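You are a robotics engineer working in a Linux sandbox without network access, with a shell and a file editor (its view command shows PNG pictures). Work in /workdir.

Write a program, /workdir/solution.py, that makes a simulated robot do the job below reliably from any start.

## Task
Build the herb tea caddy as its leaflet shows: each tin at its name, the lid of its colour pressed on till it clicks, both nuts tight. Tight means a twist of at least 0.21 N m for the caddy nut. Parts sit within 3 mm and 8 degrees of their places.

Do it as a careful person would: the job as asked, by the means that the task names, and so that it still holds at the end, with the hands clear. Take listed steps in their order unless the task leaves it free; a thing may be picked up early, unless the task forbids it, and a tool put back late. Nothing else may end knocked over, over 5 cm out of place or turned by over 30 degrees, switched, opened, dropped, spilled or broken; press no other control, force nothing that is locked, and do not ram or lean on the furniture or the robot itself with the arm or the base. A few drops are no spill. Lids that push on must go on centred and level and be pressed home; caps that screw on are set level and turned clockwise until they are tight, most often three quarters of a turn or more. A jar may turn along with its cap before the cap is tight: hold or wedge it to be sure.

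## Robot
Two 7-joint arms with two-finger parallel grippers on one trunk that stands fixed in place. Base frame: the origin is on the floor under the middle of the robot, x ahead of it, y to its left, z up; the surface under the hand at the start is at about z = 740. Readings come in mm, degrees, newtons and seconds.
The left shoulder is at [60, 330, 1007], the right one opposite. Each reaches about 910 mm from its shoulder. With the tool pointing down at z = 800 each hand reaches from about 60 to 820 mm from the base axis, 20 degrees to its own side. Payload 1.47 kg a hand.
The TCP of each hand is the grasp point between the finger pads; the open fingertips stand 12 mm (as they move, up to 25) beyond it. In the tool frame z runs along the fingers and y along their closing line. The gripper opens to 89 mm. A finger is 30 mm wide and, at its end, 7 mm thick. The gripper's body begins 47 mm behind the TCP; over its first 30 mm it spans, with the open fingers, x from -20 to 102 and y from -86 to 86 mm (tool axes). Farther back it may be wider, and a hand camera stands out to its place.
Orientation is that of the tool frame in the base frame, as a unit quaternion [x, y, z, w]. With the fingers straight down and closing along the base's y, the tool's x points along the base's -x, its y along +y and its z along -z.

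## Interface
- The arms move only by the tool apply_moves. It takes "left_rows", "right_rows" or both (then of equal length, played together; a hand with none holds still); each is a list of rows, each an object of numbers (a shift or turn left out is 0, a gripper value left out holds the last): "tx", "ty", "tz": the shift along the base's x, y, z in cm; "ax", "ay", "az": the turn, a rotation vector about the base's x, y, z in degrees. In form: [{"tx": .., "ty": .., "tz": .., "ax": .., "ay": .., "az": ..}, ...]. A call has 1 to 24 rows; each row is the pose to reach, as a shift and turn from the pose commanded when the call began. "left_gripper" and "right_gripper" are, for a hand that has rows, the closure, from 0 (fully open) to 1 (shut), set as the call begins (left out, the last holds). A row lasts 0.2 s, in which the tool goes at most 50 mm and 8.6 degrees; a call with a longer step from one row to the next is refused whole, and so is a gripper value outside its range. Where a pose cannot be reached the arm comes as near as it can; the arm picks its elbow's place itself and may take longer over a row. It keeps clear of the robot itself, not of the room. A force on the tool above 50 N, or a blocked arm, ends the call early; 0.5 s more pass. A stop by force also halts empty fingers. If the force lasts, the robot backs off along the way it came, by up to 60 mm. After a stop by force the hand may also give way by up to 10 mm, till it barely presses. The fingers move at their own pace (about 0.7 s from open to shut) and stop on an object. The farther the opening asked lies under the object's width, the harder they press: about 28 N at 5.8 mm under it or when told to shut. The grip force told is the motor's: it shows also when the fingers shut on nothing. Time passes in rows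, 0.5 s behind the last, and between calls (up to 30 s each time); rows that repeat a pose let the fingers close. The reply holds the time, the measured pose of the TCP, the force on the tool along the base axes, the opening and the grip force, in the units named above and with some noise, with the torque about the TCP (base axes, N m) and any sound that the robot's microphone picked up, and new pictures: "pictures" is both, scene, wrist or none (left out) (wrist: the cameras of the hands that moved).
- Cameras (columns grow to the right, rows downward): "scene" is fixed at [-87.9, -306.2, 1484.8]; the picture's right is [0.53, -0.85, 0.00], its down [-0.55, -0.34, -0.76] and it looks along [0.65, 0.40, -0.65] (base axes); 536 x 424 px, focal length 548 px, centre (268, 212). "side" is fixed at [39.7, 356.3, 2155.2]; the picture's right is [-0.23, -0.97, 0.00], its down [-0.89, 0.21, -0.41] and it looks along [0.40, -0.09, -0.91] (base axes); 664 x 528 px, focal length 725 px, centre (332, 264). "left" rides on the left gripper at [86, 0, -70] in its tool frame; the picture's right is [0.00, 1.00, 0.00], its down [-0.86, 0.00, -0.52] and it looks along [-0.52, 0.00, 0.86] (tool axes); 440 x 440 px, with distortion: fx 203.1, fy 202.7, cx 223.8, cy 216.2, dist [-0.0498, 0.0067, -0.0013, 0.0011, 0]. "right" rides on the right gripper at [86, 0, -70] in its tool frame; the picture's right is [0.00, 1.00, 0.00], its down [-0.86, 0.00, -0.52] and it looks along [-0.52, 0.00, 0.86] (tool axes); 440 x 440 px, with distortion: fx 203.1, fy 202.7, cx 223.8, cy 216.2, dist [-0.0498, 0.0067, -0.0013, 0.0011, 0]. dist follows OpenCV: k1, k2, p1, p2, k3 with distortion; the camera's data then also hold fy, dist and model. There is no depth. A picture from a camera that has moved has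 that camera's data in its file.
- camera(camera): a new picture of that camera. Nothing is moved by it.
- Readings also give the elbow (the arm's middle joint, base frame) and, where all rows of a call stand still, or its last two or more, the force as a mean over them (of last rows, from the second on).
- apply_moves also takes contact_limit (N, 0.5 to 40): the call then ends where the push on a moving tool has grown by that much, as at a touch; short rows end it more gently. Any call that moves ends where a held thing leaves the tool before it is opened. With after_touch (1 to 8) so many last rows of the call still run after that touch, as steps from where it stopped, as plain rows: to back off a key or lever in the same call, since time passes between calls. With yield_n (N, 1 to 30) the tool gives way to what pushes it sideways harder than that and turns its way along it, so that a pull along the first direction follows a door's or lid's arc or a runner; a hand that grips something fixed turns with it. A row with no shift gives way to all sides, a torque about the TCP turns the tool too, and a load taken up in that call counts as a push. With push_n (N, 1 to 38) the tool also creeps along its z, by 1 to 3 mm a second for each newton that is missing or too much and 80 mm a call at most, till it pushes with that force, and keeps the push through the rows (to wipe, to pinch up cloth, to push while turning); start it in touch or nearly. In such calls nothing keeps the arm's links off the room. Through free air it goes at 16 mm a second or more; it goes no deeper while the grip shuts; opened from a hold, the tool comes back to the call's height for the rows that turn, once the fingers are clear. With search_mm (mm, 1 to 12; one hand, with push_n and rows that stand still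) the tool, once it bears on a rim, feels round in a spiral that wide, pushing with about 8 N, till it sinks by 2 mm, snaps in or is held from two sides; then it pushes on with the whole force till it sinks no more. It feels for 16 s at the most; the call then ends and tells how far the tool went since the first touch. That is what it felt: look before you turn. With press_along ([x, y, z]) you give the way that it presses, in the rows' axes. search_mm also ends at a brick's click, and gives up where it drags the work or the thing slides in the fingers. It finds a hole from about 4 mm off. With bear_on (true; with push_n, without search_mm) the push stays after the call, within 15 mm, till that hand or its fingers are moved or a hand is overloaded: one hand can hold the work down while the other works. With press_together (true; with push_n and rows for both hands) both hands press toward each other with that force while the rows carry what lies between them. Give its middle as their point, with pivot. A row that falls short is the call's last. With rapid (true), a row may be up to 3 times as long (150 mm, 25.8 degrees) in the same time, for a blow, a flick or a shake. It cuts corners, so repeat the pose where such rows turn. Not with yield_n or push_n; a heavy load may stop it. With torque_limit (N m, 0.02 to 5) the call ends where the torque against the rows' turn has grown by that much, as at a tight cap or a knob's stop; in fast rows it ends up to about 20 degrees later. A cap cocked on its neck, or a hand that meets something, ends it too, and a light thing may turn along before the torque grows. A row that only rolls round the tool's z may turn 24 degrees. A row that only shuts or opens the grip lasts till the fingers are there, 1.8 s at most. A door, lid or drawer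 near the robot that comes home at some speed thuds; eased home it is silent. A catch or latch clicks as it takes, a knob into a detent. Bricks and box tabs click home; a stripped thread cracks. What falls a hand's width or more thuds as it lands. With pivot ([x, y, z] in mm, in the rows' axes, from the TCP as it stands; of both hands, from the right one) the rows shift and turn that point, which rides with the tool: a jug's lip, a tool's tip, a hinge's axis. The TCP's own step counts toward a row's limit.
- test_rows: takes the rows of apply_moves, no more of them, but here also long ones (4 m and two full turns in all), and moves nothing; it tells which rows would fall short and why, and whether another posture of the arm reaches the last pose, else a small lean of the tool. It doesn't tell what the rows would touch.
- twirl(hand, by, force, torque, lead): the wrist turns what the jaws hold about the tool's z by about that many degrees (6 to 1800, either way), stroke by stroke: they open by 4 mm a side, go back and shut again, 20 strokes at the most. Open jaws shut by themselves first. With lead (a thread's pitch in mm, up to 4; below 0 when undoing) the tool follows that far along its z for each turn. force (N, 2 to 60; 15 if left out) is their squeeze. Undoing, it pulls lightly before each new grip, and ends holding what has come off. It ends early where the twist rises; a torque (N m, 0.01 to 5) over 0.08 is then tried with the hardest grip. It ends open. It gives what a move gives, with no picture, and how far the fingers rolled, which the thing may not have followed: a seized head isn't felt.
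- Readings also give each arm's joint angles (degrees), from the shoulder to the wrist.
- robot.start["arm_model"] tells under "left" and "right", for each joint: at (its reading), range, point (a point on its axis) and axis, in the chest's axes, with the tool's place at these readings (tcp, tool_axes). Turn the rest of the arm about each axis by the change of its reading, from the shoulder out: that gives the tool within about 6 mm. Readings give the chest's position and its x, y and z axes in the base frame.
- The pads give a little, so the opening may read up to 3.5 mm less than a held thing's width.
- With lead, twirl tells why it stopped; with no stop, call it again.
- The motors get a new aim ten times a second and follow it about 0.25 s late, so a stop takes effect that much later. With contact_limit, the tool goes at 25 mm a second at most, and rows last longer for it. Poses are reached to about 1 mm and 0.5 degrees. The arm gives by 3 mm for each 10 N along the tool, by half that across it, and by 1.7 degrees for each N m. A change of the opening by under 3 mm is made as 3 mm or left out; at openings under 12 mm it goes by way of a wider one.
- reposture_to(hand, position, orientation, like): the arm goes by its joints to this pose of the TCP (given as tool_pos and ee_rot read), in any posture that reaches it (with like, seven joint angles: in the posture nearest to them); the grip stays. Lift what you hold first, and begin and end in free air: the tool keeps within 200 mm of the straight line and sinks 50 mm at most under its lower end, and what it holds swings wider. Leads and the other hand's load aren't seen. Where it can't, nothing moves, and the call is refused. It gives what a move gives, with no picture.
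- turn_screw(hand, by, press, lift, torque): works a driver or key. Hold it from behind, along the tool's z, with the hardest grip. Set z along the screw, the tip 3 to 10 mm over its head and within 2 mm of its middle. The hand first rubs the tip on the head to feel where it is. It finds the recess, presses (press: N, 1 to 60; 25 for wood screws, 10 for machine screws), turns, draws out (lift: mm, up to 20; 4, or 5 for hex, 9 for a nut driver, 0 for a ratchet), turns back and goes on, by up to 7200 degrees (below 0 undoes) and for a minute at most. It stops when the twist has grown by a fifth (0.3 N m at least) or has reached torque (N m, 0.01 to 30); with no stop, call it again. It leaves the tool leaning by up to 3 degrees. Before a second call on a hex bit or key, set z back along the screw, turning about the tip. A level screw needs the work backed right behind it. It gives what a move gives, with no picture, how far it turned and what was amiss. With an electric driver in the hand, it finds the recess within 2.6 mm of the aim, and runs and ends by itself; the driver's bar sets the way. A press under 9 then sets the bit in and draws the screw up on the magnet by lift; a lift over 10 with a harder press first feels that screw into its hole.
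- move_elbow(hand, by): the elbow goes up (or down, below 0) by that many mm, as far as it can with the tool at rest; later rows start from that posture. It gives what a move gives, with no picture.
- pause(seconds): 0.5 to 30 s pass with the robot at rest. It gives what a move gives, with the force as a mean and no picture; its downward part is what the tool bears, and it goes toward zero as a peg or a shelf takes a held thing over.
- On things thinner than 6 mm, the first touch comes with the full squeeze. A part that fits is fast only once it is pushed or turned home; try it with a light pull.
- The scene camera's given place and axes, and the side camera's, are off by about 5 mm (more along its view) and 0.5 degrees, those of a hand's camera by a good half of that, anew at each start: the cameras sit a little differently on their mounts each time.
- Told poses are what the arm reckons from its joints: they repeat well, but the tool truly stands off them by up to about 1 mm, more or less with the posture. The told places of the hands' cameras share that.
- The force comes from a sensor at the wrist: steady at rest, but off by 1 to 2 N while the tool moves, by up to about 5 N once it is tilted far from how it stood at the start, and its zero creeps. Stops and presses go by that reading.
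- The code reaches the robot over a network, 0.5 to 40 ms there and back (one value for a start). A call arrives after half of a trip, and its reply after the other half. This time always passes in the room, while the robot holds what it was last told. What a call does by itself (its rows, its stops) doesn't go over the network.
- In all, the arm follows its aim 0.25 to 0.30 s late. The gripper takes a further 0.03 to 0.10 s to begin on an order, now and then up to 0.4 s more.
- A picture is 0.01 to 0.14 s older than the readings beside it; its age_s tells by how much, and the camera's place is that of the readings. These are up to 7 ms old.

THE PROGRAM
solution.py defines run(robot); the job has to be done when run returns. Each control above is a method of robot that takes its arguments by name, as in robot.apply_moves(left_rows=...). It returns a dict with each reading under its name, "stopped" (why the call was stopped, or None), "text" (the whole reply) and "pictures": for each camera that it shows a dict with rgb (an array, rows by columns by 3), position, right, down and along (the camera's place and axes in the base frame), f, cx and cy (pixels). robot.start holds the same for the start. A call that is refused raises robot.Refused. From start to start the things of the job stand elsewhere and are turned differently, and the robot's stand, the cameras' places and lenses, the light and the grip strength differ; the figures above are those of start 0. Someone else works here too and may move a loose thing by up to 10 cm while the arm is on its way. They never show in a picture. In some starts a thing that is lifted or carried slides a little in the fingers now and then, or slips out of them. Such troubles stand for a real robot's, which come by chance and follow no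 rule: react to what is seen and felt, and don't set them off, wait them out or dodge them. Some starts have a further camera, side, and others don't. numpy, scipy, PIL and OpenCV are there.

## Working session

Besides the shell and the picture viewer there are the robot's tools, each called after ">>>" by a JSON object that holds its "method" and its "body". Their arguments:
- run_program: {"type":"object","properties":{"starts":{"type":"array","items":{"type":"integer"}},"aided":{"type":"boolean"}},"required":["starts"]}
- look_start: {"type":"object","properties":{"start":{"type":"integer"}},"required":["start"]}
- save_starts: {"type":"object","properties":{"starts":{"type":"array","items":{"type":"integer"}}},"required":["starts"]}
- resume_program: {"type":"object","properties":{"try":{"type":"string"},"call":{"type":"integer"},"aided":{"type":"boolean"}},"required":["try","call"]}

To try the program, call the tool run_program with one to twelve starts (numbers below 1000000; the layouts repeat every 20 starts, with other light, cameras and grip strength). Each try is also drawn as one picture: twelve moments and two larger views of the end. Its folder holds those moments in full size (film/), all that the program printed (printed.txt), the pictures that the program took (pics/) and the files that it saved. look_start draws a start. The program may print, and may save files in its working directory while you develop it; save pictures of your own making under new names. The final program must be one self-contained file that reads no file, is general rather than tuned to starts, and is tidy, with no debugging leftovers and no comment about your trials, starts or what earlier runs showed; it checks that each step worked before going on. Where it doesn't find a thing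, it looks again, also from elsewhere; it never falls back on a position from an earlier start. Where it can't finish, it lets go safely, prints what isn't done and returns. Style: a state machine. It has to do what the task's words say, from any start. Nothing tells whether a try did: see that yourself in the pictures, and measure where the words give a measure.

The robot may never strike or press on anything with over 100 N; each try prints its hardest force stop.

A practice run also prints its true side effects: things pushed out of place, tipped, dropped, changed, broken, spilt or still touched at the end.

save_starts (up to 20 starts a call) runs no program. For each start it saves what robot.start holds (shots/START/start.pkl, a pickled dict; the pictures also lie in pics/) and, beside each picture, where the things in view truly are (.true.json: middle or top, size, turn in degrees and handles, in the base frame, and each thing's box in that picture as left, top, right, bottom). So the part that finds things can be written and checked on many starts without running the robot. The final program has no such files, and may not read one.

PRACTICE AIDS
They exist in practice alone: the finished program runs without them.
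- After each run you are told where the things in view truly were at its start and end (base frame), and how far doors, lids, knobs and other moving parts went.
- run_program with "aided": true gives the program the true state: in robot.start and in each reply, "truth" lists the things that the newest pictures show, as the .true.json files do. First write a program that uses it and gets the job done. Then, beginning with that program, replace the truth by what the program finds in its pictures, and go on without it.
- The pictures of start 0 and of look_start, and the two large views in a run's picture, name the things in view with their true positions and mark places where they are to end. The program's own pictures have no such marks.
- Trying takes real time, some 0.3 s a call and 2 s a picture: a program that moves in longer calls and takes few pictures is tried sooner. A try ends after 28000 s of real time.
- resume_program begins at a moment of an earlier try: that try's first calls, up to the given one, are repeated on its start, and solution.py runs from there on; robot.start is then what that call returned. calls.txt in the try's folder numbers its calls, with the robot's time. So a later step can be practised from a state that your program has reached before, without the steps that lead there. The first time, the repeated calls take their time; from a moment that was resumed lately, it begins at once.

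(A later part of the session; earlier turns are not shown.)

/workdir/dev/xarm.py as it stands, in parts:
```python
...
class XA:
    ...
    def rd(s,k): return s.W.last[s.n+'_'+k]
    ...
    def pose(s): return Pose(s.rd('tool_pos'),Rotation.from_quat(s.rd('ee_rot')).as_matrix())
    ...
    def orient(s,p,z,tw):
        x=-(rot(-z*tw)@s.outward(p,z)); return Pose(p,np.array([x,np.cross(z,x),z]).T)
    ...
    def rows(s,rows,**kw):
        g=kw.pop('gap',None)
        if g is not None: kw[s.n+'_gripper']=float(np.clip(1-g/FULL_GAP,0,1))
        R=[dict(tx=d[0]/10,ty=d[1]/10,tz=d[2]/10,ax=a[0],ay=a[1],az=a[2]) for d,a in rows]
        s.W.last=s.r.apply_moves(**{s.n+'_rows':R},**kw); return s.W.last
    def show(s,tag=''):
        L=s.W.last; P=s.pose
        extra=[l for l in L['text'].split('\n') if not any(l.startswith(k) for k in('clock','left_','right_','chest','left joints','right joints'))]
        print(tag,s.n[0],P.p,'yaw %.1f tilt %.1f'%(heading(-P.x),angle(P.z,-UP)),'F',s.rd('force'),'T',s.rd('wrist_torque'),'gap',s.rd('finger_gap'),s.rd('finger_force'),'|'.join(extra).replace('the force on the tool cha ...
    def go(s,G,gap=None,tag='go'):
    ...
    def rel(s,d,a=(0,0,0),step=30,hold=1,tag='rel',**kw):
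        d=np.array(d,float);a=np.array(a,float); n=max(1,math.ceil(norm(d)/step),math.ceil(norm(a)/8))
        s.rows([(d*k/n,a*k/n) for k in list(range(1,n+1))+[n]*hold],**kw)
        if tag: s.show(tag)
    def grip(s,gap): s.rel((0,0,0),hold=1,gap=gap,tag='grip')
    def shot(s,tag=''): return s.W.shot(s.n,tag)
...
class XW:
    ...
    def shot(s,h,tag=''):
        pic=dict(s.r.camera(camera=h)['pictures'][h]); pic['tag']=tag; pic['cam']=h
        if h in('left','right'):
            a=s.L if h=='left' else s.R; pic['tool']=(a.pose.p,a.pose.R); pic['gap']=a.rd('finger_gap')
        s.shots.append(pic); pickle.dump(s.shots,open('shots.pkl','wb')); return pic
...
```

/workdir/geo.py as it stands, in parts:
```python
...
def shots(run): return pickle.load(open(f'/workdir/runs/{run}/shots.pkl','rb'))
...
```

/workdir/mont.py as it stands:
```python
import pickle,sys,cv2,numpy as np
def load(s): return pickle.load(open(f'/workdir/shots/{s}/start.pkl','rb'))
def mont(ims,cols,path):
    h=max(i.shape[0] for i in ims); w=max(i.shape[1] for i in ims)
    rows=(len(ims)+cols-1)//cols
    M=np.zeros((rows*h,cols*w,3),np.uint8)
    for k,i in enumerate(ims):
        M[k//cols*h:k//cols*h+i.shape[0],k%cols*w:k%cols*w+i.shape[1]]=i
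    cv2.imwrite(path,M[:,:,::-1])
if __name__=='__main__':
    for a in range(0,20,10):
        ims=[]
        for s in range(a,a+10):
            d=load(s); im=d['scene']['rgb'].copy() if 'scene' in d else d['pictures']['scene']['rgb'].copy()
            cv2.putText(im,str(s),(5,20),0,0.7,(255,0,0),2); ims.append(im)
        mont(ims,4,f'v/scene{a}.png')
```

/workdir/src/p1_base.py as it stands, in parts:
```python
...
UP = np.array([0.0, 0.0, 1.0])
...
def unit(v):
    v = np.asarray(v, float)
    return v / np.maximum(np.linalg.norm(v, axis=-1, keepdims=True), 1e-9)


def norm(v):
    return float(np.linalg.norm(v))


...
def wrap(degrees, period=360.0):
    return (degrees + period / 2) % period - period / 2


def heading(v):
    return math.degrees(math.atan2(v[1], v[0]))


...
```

```bash
cd /workdir && cat runs/014_start0/printed.txt | cut -c1-240
```

```text
start l [671.1 275.6 824.3] yaw -171.1 tilt 0.3 F [-0.3, 0.9, 0.6] T [-0.02, 0.07, -0.14] gap 26.4 27.7 taken
back l [670.8 276.  824. ] yaw -136.0 tilt 0.3 F [0.4, 0.1, 0.2] T [-0.02, 0.06, 0.0] gap 34.1 0.1 
grip l [671.5 274.9 824.5] yaw -136.1 tilt 0.1 F [2.7, -1.7, -0.1] T [-0.01, 0.11, -0.06] gap 26.8 28.3 
more l [671.5 275.  824.5] yaw -136.4 tilt 0.0 F [3.4, -1.9, 0.1] T [-0.1, 0.0, 0.11] gap 26.8 27.9 
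more l [671.5 275.  824.5] yaw -136.6 tilt 0.0 F [3.0, -2.0, 0.0] T [-0.02, 0.1, 0.01] gap 26.8 27.9 
more l [671.4 275.  824.5] yaw -137.4 tilt 0.2 F [1.6, -2.3, 0.2] T [0.11, 0.06, 0.14] gap 26.8 28.0 
more l [671.4 275.  824.5] yaw -137.7 tilt 0.1 F [1.9, -2.1, -0.1] T [-0.21, 0.05, 0.15] gap 26.8 27.6 
more l [671.4 275.  824.5] yaw -138.4 tilt 0.1 F [3.3, -1.9, 0.0] T [-0.04, -0.07, 0.18] gap 26.8 28.0 
more l [671.4 275.  824.5] yaw -138.7 tilt 0.3 F [1.3, -2.0, 0.3] T [-0.23, -0.07, 0.18] gap 26.8 28.2 
more l [671.4 275.1 824.5] yaw -139.5 tilt 0.2 F [2.3, -2.2, 0.0] T [0.1, 0.07, 0.11] gap 26.8 27.6 
more l [671.3 275.1 824.5] yaw -139.8 tilt 0.2 F [3.8, -2.3, 0.2] T [0.06, 0.02, 0.05] gap 26.8 28.3 
back l [670.8 276.3 824. ] yaw -137.1 tilt 0.5 F [0.2, -0.1, 0.3] T [0.01, 0.02, 0.0] gap 34.1 0.0 
twirl l [671.5 275.7 824.5] yaw -140.7 tilt 0.3 F [0.2, 0.1, 0.1] T [-0.02, 0.03, 0.0] gap 40.8 0.0 fingers rolled: 1.0|strokes: 2|stopped: the twist at the wrist rose to the torque asked for
back l [671.6 276.5 824.5] yaw -137.0 tilt 0.3 F [0.1, -0.1, 0.3] T [0.0, 0.01, 0.0] gap 34.1 0.1 
twirl l [671.9 276.6 824.6] yaw -142.8 tilt 0.5 F [0.1, -0.2, 0.6] T [0.03, 0.01, 0.0] gap 40.8 0.0 fingers rolled: 1.0|strokes: 2|stopped: the twist at the wrist rose to the torque asked for
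back l [671.3 275.6 824.5] yaw -136.9 tilt 0.5 F [0.1, 0.1, 0.4] T [-0.01, 0.02, -0.01] gap 34.1 0.0 
twirl l [671.3 275.4 824.5] yaw -156.7 tilt 0.3 F [0.1, 0.0, 0.3] T [0.0, 0.02, 0.0] gap 40.8 0.1 fingers rolled: 20.0|strokes: 1
back l [670.7 275.5 824. ] yaw -136.9 tilt 0.3 F [0.2, 0.1, 0.4] T [-0.02, 0.03, 0.01] gap 34.1 0.0 
grip l [670.7 275.4 824. ] yaw -137.0 tilt 0.3 F [-1.1, -0.3, 1.6] T [0.01, 0.03, 0.07] gap 27.2 28.0 
slip l [670.8 276.6 824. ] yaw -161.4 tilt 0.4 F [0.5, 0.2, 0.4] T [0.11, 0.02, 0.21] gap 27.9 27.8 
still l [670.8 276.5 824. ] yaw -161.6 tilt 0.4 F [0.7, 0.5, 0.3] T [0.18, 0.01, 0.05] gap 27.9 27.6 
undo l [670.8 276.5 824. ] yaw -161.1 tilt 0.5 F [0.8, 2.7, 0.4] T [-0.08, 0.01, -0.12] gap 27.9 28.3 
undo l [670.9 276.5 824. ] yaw -160.1 tilt 0.5 F [2.1, 1.8, 0.4] T [0.13, -0.01, -0.08] gap 27.9 28.1 
undo l [670.7 276.4 824. ] yaw -159.3 tilt 0.6 F [2.5, 2.2, 0.3] T [-0.13, -0.03, -0.07] gap 27.9 27.8 
undo l [671.  276.4 824. ] yaw -157.7 tilt 0.7 F [-0.5, 2.4, 0.5] T [0.06, 0.01, -0.18] gap 27.9 27.4 
undo l [670.8 276.3 824. ] yaw -156.9 tilt 0.6 F [2.0, 2.2, 0.3] T [0.12, -0.02, -0.1] gap 27.9 27.5 
undo l [670.9 276.4 824. ] yaw -156.0 tilt 0.5 F [-0.3, 0.7, 0.5] T [0.05, -0.03, 0.04] gap 27.9 28.4 
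undo l [670.8 276.3 824. ] yaw -155.0 tilt 0.3 F [-0.1, 0.2, 0.4] T [-0.1, 0.01, 0.02] gap 27.6 27.2 
undo l [670.8 276.3 824. ] yaw -153.9 tilt 0.2 F [-0.4, -0.1, 0.5] T [0.14, 0.01, -0.06] gap 27.6 28.0 
undo l [670.8 276.3 823.9] yaw -153.0 tilt 0.1 F [-0.2, 0.1, 0.3] T [-0.14, -0.02, 0.04] gap 27.6 28.2 
undo l [670.8 276.3 823.9] yaw -152.0 tilt 0.1 F [0.0, -0.3, 0.3] T [0.1, 0.03, -0.09] gap 27.6 27.6 
undo l [670.6 276.1 823.9] yaw -150.9 tilt 0.5 F [-0.3, -0.1, 0.6] T [-0.05, -0.03, 0.08] gap 27.6 27.9 
undo l [670.6 276.1 823.9] yaw -149.9 tilt 0.4 F [-0.2, 0.2, 0.6] T [-0.19, -0.03, 0.02] gap 27.6 28.1 
undo l [670.6 276.1 823.9] yaw -148.8 tilt 0.4 F [-0.3, -0.3, 0.6] T [0.07, 0.0, 0.03] gap 27.2 28.1 
undo l [670.5 276.  823.6] yaw -147.8 tilt 0.4 F [-0.4, -0.2, 0.5] T [0.03, -0.04, 0.09] gap 27.2 27.6 
```

```bash
cd /workdir && cat > dev/e10.py <<'EOF'
def run(robot):
    W=XW(robot); L,R=W.L,W.R
    L.show('start'); P0=L.pose
    def back(to):
        d=P0.p-L.pose.p; a=wrap(198.3+to-heading(-L.pose.x)); L.rows([(d,(0,0,0))]*3+[(d,(0,0,a*i/3)) for i in(1,2,3,3)],gap=34)
    def step(a,n=6):
        L.rel((0,0,0),(0,0,a),hold=0,tag=''); T=[L.rd('wrist_torque')[2]]
        for i in range(n-1): L.rel((0,0,0),hold=0,tag=''); T.append(L.rd('wrist_torque')[2])
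        print('%.1f gap %.1f mean %.2f'%(heading(-L.pose.x),L.rd('finger_gap'),np.mean(T)),T)
    back(10); L.grip(0); L.rel((0,0,0),(0,0,12),tag='loosen')
    for k in range(24): step(-1.5)
    W.last=robot.pause(seconds=1); L.show('pause')
    back(0); L.grip(0)
    for k in range(14): step(1)
EOF
cat src/p1_base.py dev/xarm.py dev/e10.py > solution.py
```

```text
(no output)
```

>>> {"method": "resume_program", "body": {"try": "013_start0", "call": 333}}

```text
start 0: the program ran to its end; ended at 751 s after 234 calls; force stops 0; side effects: caddy nut1 is still touched; picture: runs/015_start0/film.png
truly, at the start (base frame, mm): herb caddy box middle [554.0, 237.0, 774.0], turned 18.0 degrees; long divider middle [547.0, 523.0, 767.0], turned -89.0 degrees; cross divider middle [626.0, 596.0, 767.0], turned -89.0 degrees; cross divider middle [628.0, 452.0, 767.0], turned -89.0 degrees; chamomile tin middle [705.0, -182.0, 779.0], turned -90.0 degrees; mint tin middle [769.0, -91.0, 774.0], turned 3.0 degrees; horchata tin middle [695.0, -31.0, 779.0], turned 87.0 degrees; aniseed tin middle [620.0, -254.0, 770.0], turned -97.0 degrees; guayusa tin middle [623.0, -100.0, 779.0], turned -90.0 degrees; verbena tin middle [608.0, 13.0, 779.0], turned 14.0 degrees; caddy handle middle [751.0, 571.0, 786.0], turned -114.0 degrees; yellow tin lid middle [471.0, -243.0, 753.0], turned -107.0 degrees; green tin lid middle [465.0, -100.0, 756.0], turned -90.0 degrees; pink tin lid middle [465.0, -18.0, 756.0], turned -90.0 degrees; blue tin lid middle [543.0, -182.0, 756.0], turned -90.0 degrees; purple tin lid middle [543.0, -100.0, 756.0], turned -90.0 degrees
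truly, at the end (base frame, mm): herb caddy box middle [556.0, 238.0, 774.0], turned 18.0 degrees; long divider middle [556.0, 238.0, 770.0], turned 18.0 degrees; cross divider middle [527.0, 229.0, 770.0], turned -72.0 degrees; cross divider middle [585.0, 247.0, 770.0], turned -72.0 degrees; chamomile tin middle [705.0, -182.0, 779.0], turned -90.0 degrees; mint tin middle [769.0, -91.0, 774.0], turned 3.0 degrees; horchata tin middle [695.0, -31.0, 779.0], turned 87.0 degrees; aniseed tin middle [620.0, -254.0, 770.0], turned -97.0 degrees; guayusa tin middle [566.0, 210.0, 782.0], turned -93.0 degrees; verbena tin middle [622.0, 229.0, 782.0], turned 13.0 degrees; caddy handle middle [555.0, 237.0, 831.0], turned 18.0 degrees; yellow tin lid middle [471.0, -243.0, 753.0], turned -106.0 degrees; green tin lid middle [465.0, -100.0, 756.0], turned -90.0 degrees; pink tin lid middle [465.0, -18.0, 756.0], turned -90.0 degrees; blue tin lid middle [543.0, -182.0, 756.0], turned -90.0 degrees; purple tin lid middle [566.0, 210.0, 811.0], turned -90.0 degrees
 0.27, 0.16, 0.19, 0.21, 0.13]
-145.1 gap 27.2 mean 0.20 [0.39, 0.17, 0.23, 0.15, 0.18, 0.1]
-146.6 gap 27.2 mean 0.17 [0.28, 0.17, 0.24, 0.15, 0.16, -0.01]
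-147.8 gap 27.2 mean 0.16 [0.24, 0.21, 0.11, 0.12, 0.23, 0.06]
-149.5 gap 27.6 mean 0.18 [0.31, 0.21, 0.25, 0.17, 0.16, 0.0]
-151.0 gap 27.6 mean 0.24 [0.35, 0.15, 0.27, 0.24, 0.29, 0.14]
-152.6 gap 27.6 mean 0.20 [0.35, 0.19, 0.16, 0.17, 0.22, 0.08]
-153.9 gap 27.6 mean 0.17 [0.26, 0.31, 0.06, 0.2, 0.19, -0.03]
-155.5 gap 27.6 mean 0.19 [0.33, 0.18, 0.11, 0.23, 0.13, 0.14]
-157.0 gap 27.9 mean 0.16 [0.29, 0.09, 0.12, 0.25, 0.17, 0.04]
-158.4 gap 27.9 mean 0.19 [0.31, 0.17, 0.03, 0.19, 0.23, 0.2]
-160.0 gap 27.9 mean 0.18 [0.27, 0.12, 0.21, 0.2, 0.15, 0.15]
-161.5 gap 27.9 mean 0.12 [0.2, 0.23, 0.04, 0.2, 0.01, 0.06]
-163.2 gap 27.9 mean 0.11 [0.2, 0.17, 0.04, 0.16, 0.01, 0.1]
-164.6 gap 27.9 mean 0.09 [0.18, 0.06, 0.13, -0.04, 0.16, 0.05]
-166.0 gap 27.9 mean 0.08 [0.22, 0.17, 0.05, 0.11, -0.03, -0.04]
-167.5 gap 27.9 mean 0.08 [0.16, 0.12, 0.11, -0.01, 0.02, 0.06]
-169.2 gap 27.6 mean 0.04 [0.15, 0.14, -0.01, 0.05, 0.0, -0.1]
-170.8 gap 27.6 mean 0.03 [0.14, -0.02, 0.11, -0.12, -0.03, 0.07]
-172.4 gap 27.6 mean -0.01 [0.12, -0.03, 0.11, -0.15, -0.14, 0.04]
-174.0 gap 27.2 mean 0.01 [0.11, -0.03, 0.07, -0.02, -0.12, 0.04]
-175.2 gap 27.2 mean 0.00 [0.08, 0.0, 0.04, -0.14, 0.04, -0.01]
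pause l [671.3 275.8 824.1] yaw -175.2 tilt 0.3 F [0.3, 0.2, 0.5] T [0.1, 0.15, -0.17] gap 27.2 27.5 
grip l [670.6 275.3 825.1] yaw -161.6 tilt 0.2 F [0.3, -0.4, 0.8] T [-0.04, -0.05, 0.11] gap 27.9 28.1 
-161.0 gap 27.9 mean -0.08 [-0.14, -0.1, -0.1, 0.0, -0.11, -0.02]
-160.0 gap 27.9 mean -0.07 [-0.12, -0.08, 0.03, -0.01, -0.14, -0.07]
-159.0 gap 27.9 mean -0.07 [-0.22, -0.03, -0.16, -0.1, -0.01, 0.08]
-158.1 gap 27.9 mean -0.04 [-0.18, 0.01, -0.06, -0.06, -0.05, 0.11]
-156.9 gap 27.9 mean -0.07 [-0.16, -0.11, -0.06, -0.04, -0.01, -0.06]
-155.9 gap 27.6 mean -0.05 [-0.14, 0.0, -0.04, -0.12, 0.05, -0.03]
-154.8 gap 27.6 mean -0.06 [-0.14, 0.0, -0.13, -0.01, 0.01, -0.09]
-153.8 gap 27.6 mean -0.04 [-0.11, -0.04, -0.04, 0.0, 0.0, -0.07]
-152.7 gap 27.6 mean -0.02 [-0.13, -0.13, 0.05, -0.01, 0.13, 0.0]
-151.6 gap 27.6 mean -0.01 [-0.12, -0.1, 0.08, -0.09, 0.09, 0.1]
-150.9 gap 27.6 mean 0.02 [-0.12, -0.03, 0.09, -0.09, 0.13, 0.13]
-149.7 gap 27.6 mean 0.02 [-0.11, 0.06, 0.01, 0.08, -0.05, 0.16]
-148.9 gap 27.2 mean 0.04 [-0.09, -0.02, 0.1, 0.04, -0.01, 0.2]
-147.7 gap 27.2 mean 0.07 [-0.03, -0.02, 0.13, -0.02, 0.2, 0.14]
```

```bash
cd /workdir && head -20 runs/015_start0/printed.txt | cut -c1-240
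```

```text
start l [670.9 275.6 824.5] yaw -170.9 tilt 0.3 F [-0.3, 0.9, 0.6] T [-0.02, 0.07, -0.14] gap 26.4 28.1 taken
grip l [671.3 275.2 824.4] yaw -151.3 tilt 0.3 F [1.4, -0.6, 0.0] T [-0.13, -0.07, 0.1] gap 27.9 27.7 
loosen l [670.9 274.4 824.3] yaw -139.1 tilt 0.3 F [-0.1, -2.5, 0.6] T [-0.14, 0.03, -0.01] gap 27.2 28.4 
-140.3 gap 27.2 mean 0.15 [0.25, 0.15, 0.14, 0.13, 0.11, 0.11]
-141.9 gap 27.2 mean 0.17 [0.27, 0.22, 0.17, 0.14, 0.09, 0.1]
-143.3 gap 27.2 mean 0.21 [0.29, 0.27, 0.16, 0.19, 0.21, 0.13]
-145.1 gap 27.2 mean 0.20 [0.39, 0.17, 0.23, 0.15, 0.18, 0.1]
-146.6 gap 27.2 mean 0.17 [0.28, 0.17, 0.24, 0.15, 0.16, -0.01]
-147.8 gap 27.2 mean 0.16 [0.24, 0.21, 0.11, 0.12, 0.23, 0.06]
-149.5 gap 27.6 mean 0.18 [0.31, 0.21, 0.25, 0.17, 0.16, 0.0]
-151.0 gap 27.6 mean 0.24 [0.35, 0.15, 0.27, 0.24, 0.29, 0.14]
-152.6 gap 27.6 mean 0.20 [0.35, 0.19, 0.16, 0.17, 0.22, 0.08]
-153.9 gap 27.6 mean 0.17 [0.26, 0.31, 0.06, 0.2, 0.19, -0.03]
-155.5 gap 27.6 mean 0.19 [0.33, 0.18, 0.11, 0.23, 0.13, 0.14]
-157.0 gap 27.9 mean 0.16 [0.29, 0.09, 0.12, 0.25, 0.17, 0.04]
-158.4 gap 27.9 mean 0.19 [0.31, 0.17, 0.03, 0.19, 0.23, 0.2]
-160.0 gap 27.9 mean 0.18 [0.27, 0.12, 0.21, 0.2, 0.15, 0.15]
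-161.5 gap 27.9 mean 0.12 [0.2, 0.23, 0.04, 0.2, 0.01, 0.06]
-163.2 gap 27.9 mean 0.11 [0.2, 0.17, 0.04, 0.16, 0.01, 0.1]
-164.6 gap 27.9 mean 0.09 [0.18, 0.06, 0.13, -0.04, 0.16, 0.05]
```

```bash
cd /workdir && df -h . | tail -1; ls runs/011_start0/pics | head -6; cat runs/011_start0/pics/$(ls runs/011_start0/pics | grep json | head -1) | head -c 600; echo; cat > dev/e11.py <<'EOF'
def run(robot):
    W=XW(robot); L,R=W.L,W.R
    def view(A,c,lean=31,tw=180):
        c=np.array(c,float); e=unit((c-A.sh)*[1,1,0]); z=-UP*math.cos(math.radians(lean))+e*math.sin(math.radians(lean))
        P=A.orient(c,z,tw); P=A.orient(c-P.R@[86,0,-70],z,tw); A.go(P,tag=''); 
        e=norm(A.pose.p-P.p)
        if e>2: A.show('short %.1f'%e)
        A.shot('survey')
    def park(A): A.go(A.orient(np.array([300,520*A.sg,1060.]),-UP,180),tag='')
    park(R)
    for c in((520,600,1110),(680,560,1130),(600,420,1130),(640,260,1130),(500,230,1100),(600,90,1130)): view(L,c)
    park(L)
    for c in((520,-330,1110),(690,-250,1130),(560,-150,1110),(680,-50,1130),(500,0,1100)): view(R,c)
    print(robot.start['text'][:50])
EOF
cat src/p1_base.py dev/xarm.py dev/e11.py > solution.py
```

```text
/dev/vda        252G  1.7G   80G   3% /
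218_left.json
218_left.png
222_left.json
222_left.png
224_left.json
224_left.png
{"position": [645.3, 267.9, 938.6], "right": [0.3156, -0.9489, -0.0013], "down": [-0.7376, -0.2462, 0.6287], "along": [-0.5969, -0.1975, -0.7777], "f": 203.1, "cx": 223.8, "cy": 216.2, "fy": 202.7, "dist": [-0.0498, 0.0067, -0.0013, 0.0011, 0], "model": "radial", "age_s": 0.049}
```

>>> {"method": "run_program", "body": {"starts": [1]}}

```text
start 1: the program ran to its end; ended at 41 s after 26 calls; force stops 0; side effects: none; picture: runs/016_start1/film.png
truly, at the start (base frame, mm): herb caddy box middle [559.0, 239.0, 774.0], turned -166.0 degrees; long divider middle [537.0, 510.0, 767.0], turned -88.0 degrees; cross divider middle [615.0, 585.0, 767.0], turned -88.0 degrees; cross divider middle [620.0, 441.0, 767.0], turned -88.0 degrees; chamomile tin middle [730.0, -195.0, 779.0], turned -49.0 degrees; mint tin middle [783.0, -93.0, 770.0], turned 167.0 degrees; horchata tin middle [688.0, -40.0, 779.0], turned -163.0 degrees; aniseed tin middle [642.0, -215.0, 779.0], turned -60.0 degrees; guayusa tin middle [623.0, -100.0, 779.0], turned -90.0 degrees; verbena tin middle [623.0, -18.0, 779.0], turned -90.0 degrees; caddy handle middle [702.0, 517.0, 790.0], turned -88.0 degrees; yellow tin lid middle [465.0, -243.0, 753.0], turned -74.0 degrees; green tin lid middle [465.0, -100.0, 756.0], turned -90.0 degrees; pink tin lid middle [465.0, -18.0, 756.0], turned -90.0 degrees; blue tin lid middle [544.0, -257.0, 747.0], turned 5.0 degrees; purple tin lid middle [543.0, -100.0, 756.0], turned -90.0 degrees
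truly, at the end (base frame, mm): herb caddy box middle [559.0, 239.0, 774.0], turned -166.0 degrees; long divider middle [537.0, 510.0, 767.0], turned -88.0 degrees; cross divider middle [615.0, 585.0, 767.0], turned -88.0 degrees; cross divider middle [620.0, 441.0, 767.0], turned -88.0 degrees; chamomile tin middle [730.0, -195.0, 779.0], turned -49.0 degrees; mint tin middle [783.0, -93.0, 770.0], turned 167.0 degrees; horchata tin middle [688.0, -40.0, 779.0], turned -163.0 degrees; aniseed tin middle [642.0, -215.0, 779.0], turned -60.0 degrees; guayusa tin middle [623.0, -100.0, 779.0], turned -90.0 degrees; verbena tin middle [623.0, -18.0, 779.0], turned -90.0 degrees; caddy handle middle [702.0, 517.0, 790.0], turned -88.0 degrees; yellow tin lid middle [465.0, -243.0, 753.0], turned -74.0 degrees; green tin lid middle [465.0, -100.0, 756.0], turned -90.0 degrees; pink tin lid middle [465.0, -18.0, 756.0], turned -90.0 degrees; blue tin lid middle [544.0, -257.0, 747.0], turned 5.0 degrees; purple tin lid middle [543.0, -100.0, 756.0], turned -90.0 degrees
clock: 0.0
left_tool_pos: [368.5, 132.4, 1088.4]
l
```

```bash
cd /workdir && ls runs | tail -3 && python -c "
import cv2,pickle
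from mont import mont
S=pickle.load(open('runs/016_start1/shots.pkl','rb'))
mont([p['rgb'] for p in S],4,'v/a.png')"
```

```text
014_start0
015_start0
016_start1
```

View /workdir/v/a.png

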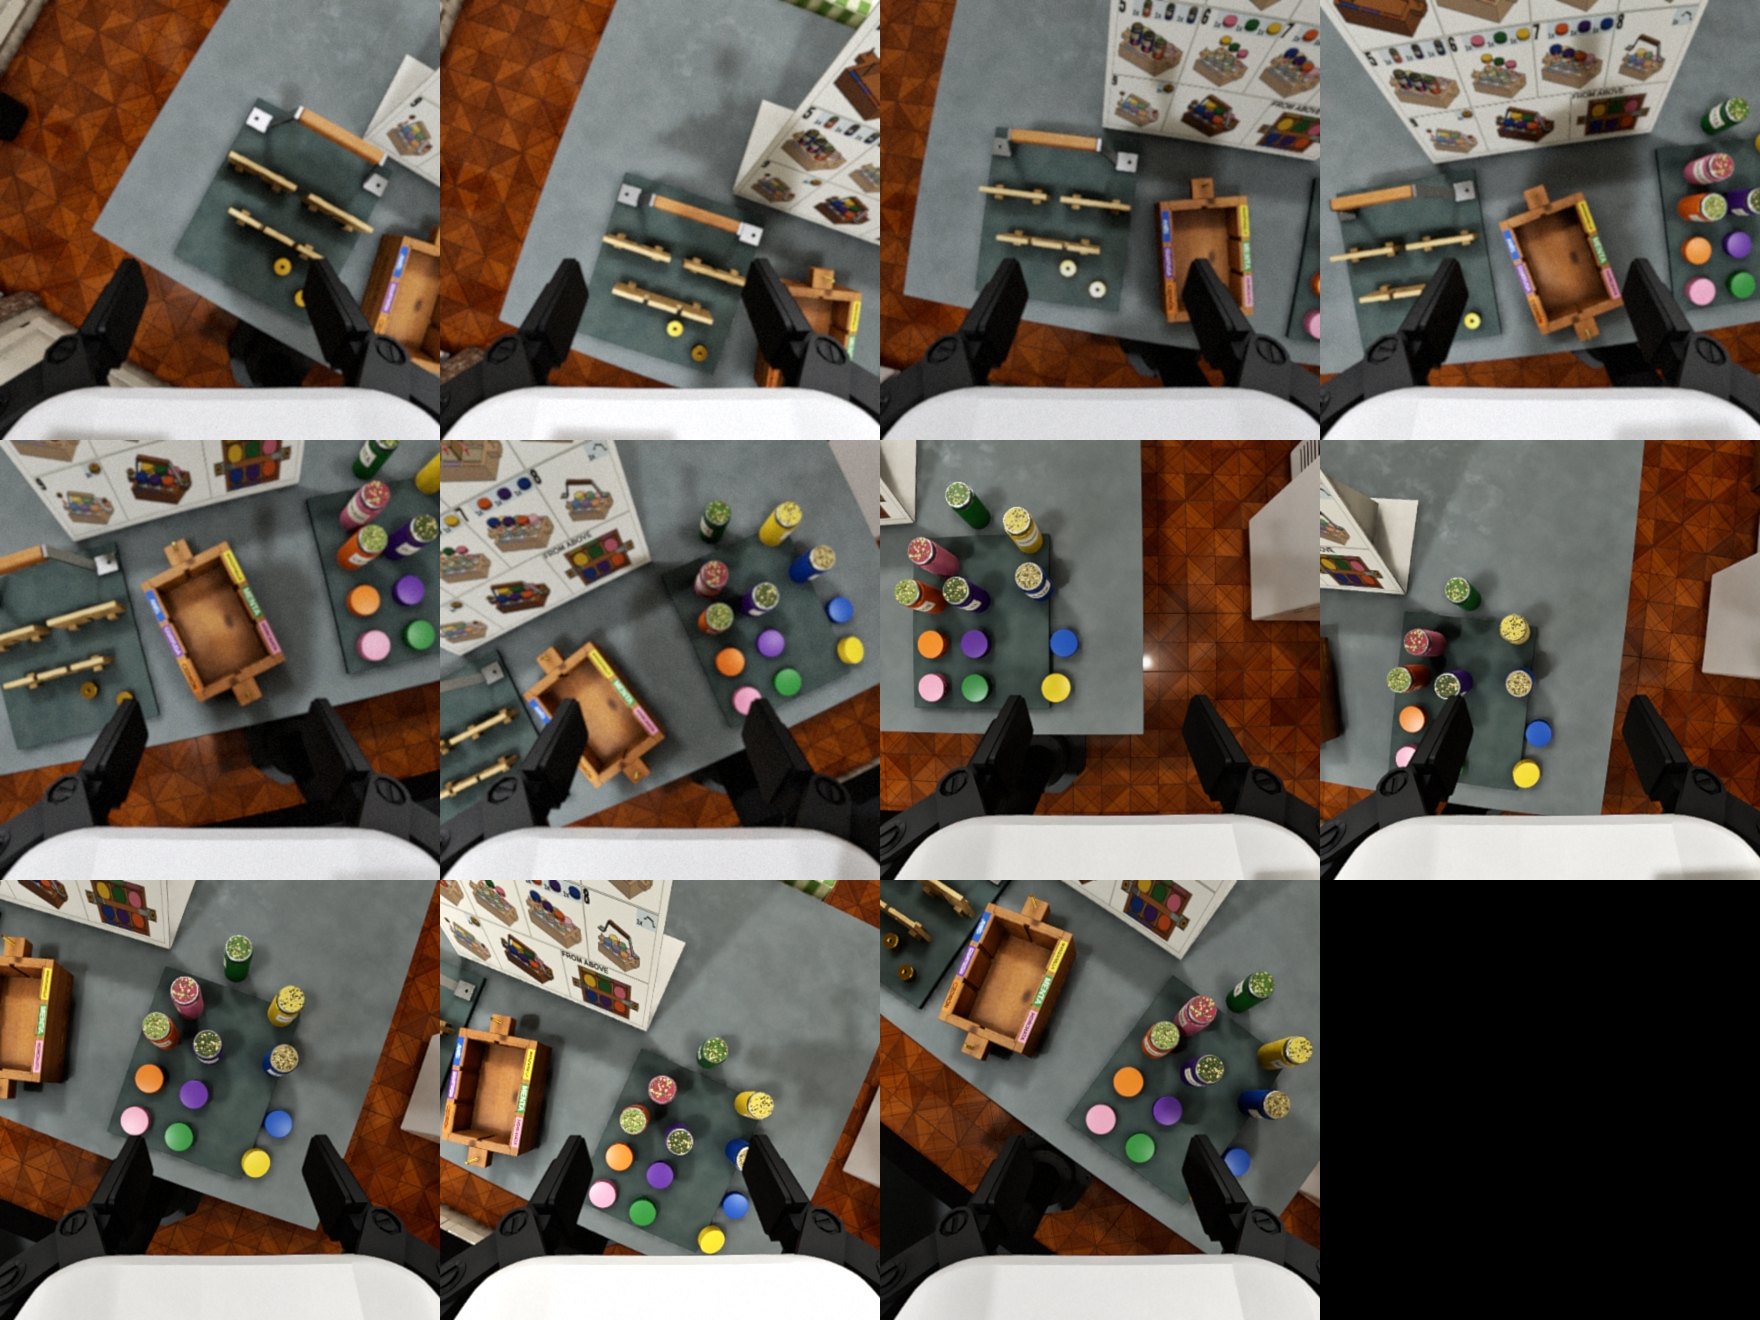

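```bash
cd /workdir && python - <<'EOF'
s=open('dev/e11.py').read()
s=s.replace("((520,600,1110),(680,560,1130),(600,420,1130),(640,260,1130),(500,230,1100),(600,90,1130))","((500,570,1080),(660,580,1110),(540,420,1100),(640,280,1130),(480,230,1080),(560,80,1110))")
s=s.replace("((520,-330,1110),(690,-250,1130),(560,-150,1110),(680,-50,1130),(500,0,1100))","((470,-280,1080),(680,-230,1110),(560,-140,1080),(660,-30,1130),(470,-10,1080))")
s=s.replace("    print(robot.start['text'][:50])\n","")
open('dev/e11.py','w').write(s)
EOF
cat src/p1_base.py dev/xarm.py dev/e11.py > solution.py
```

```text
(no output)
```

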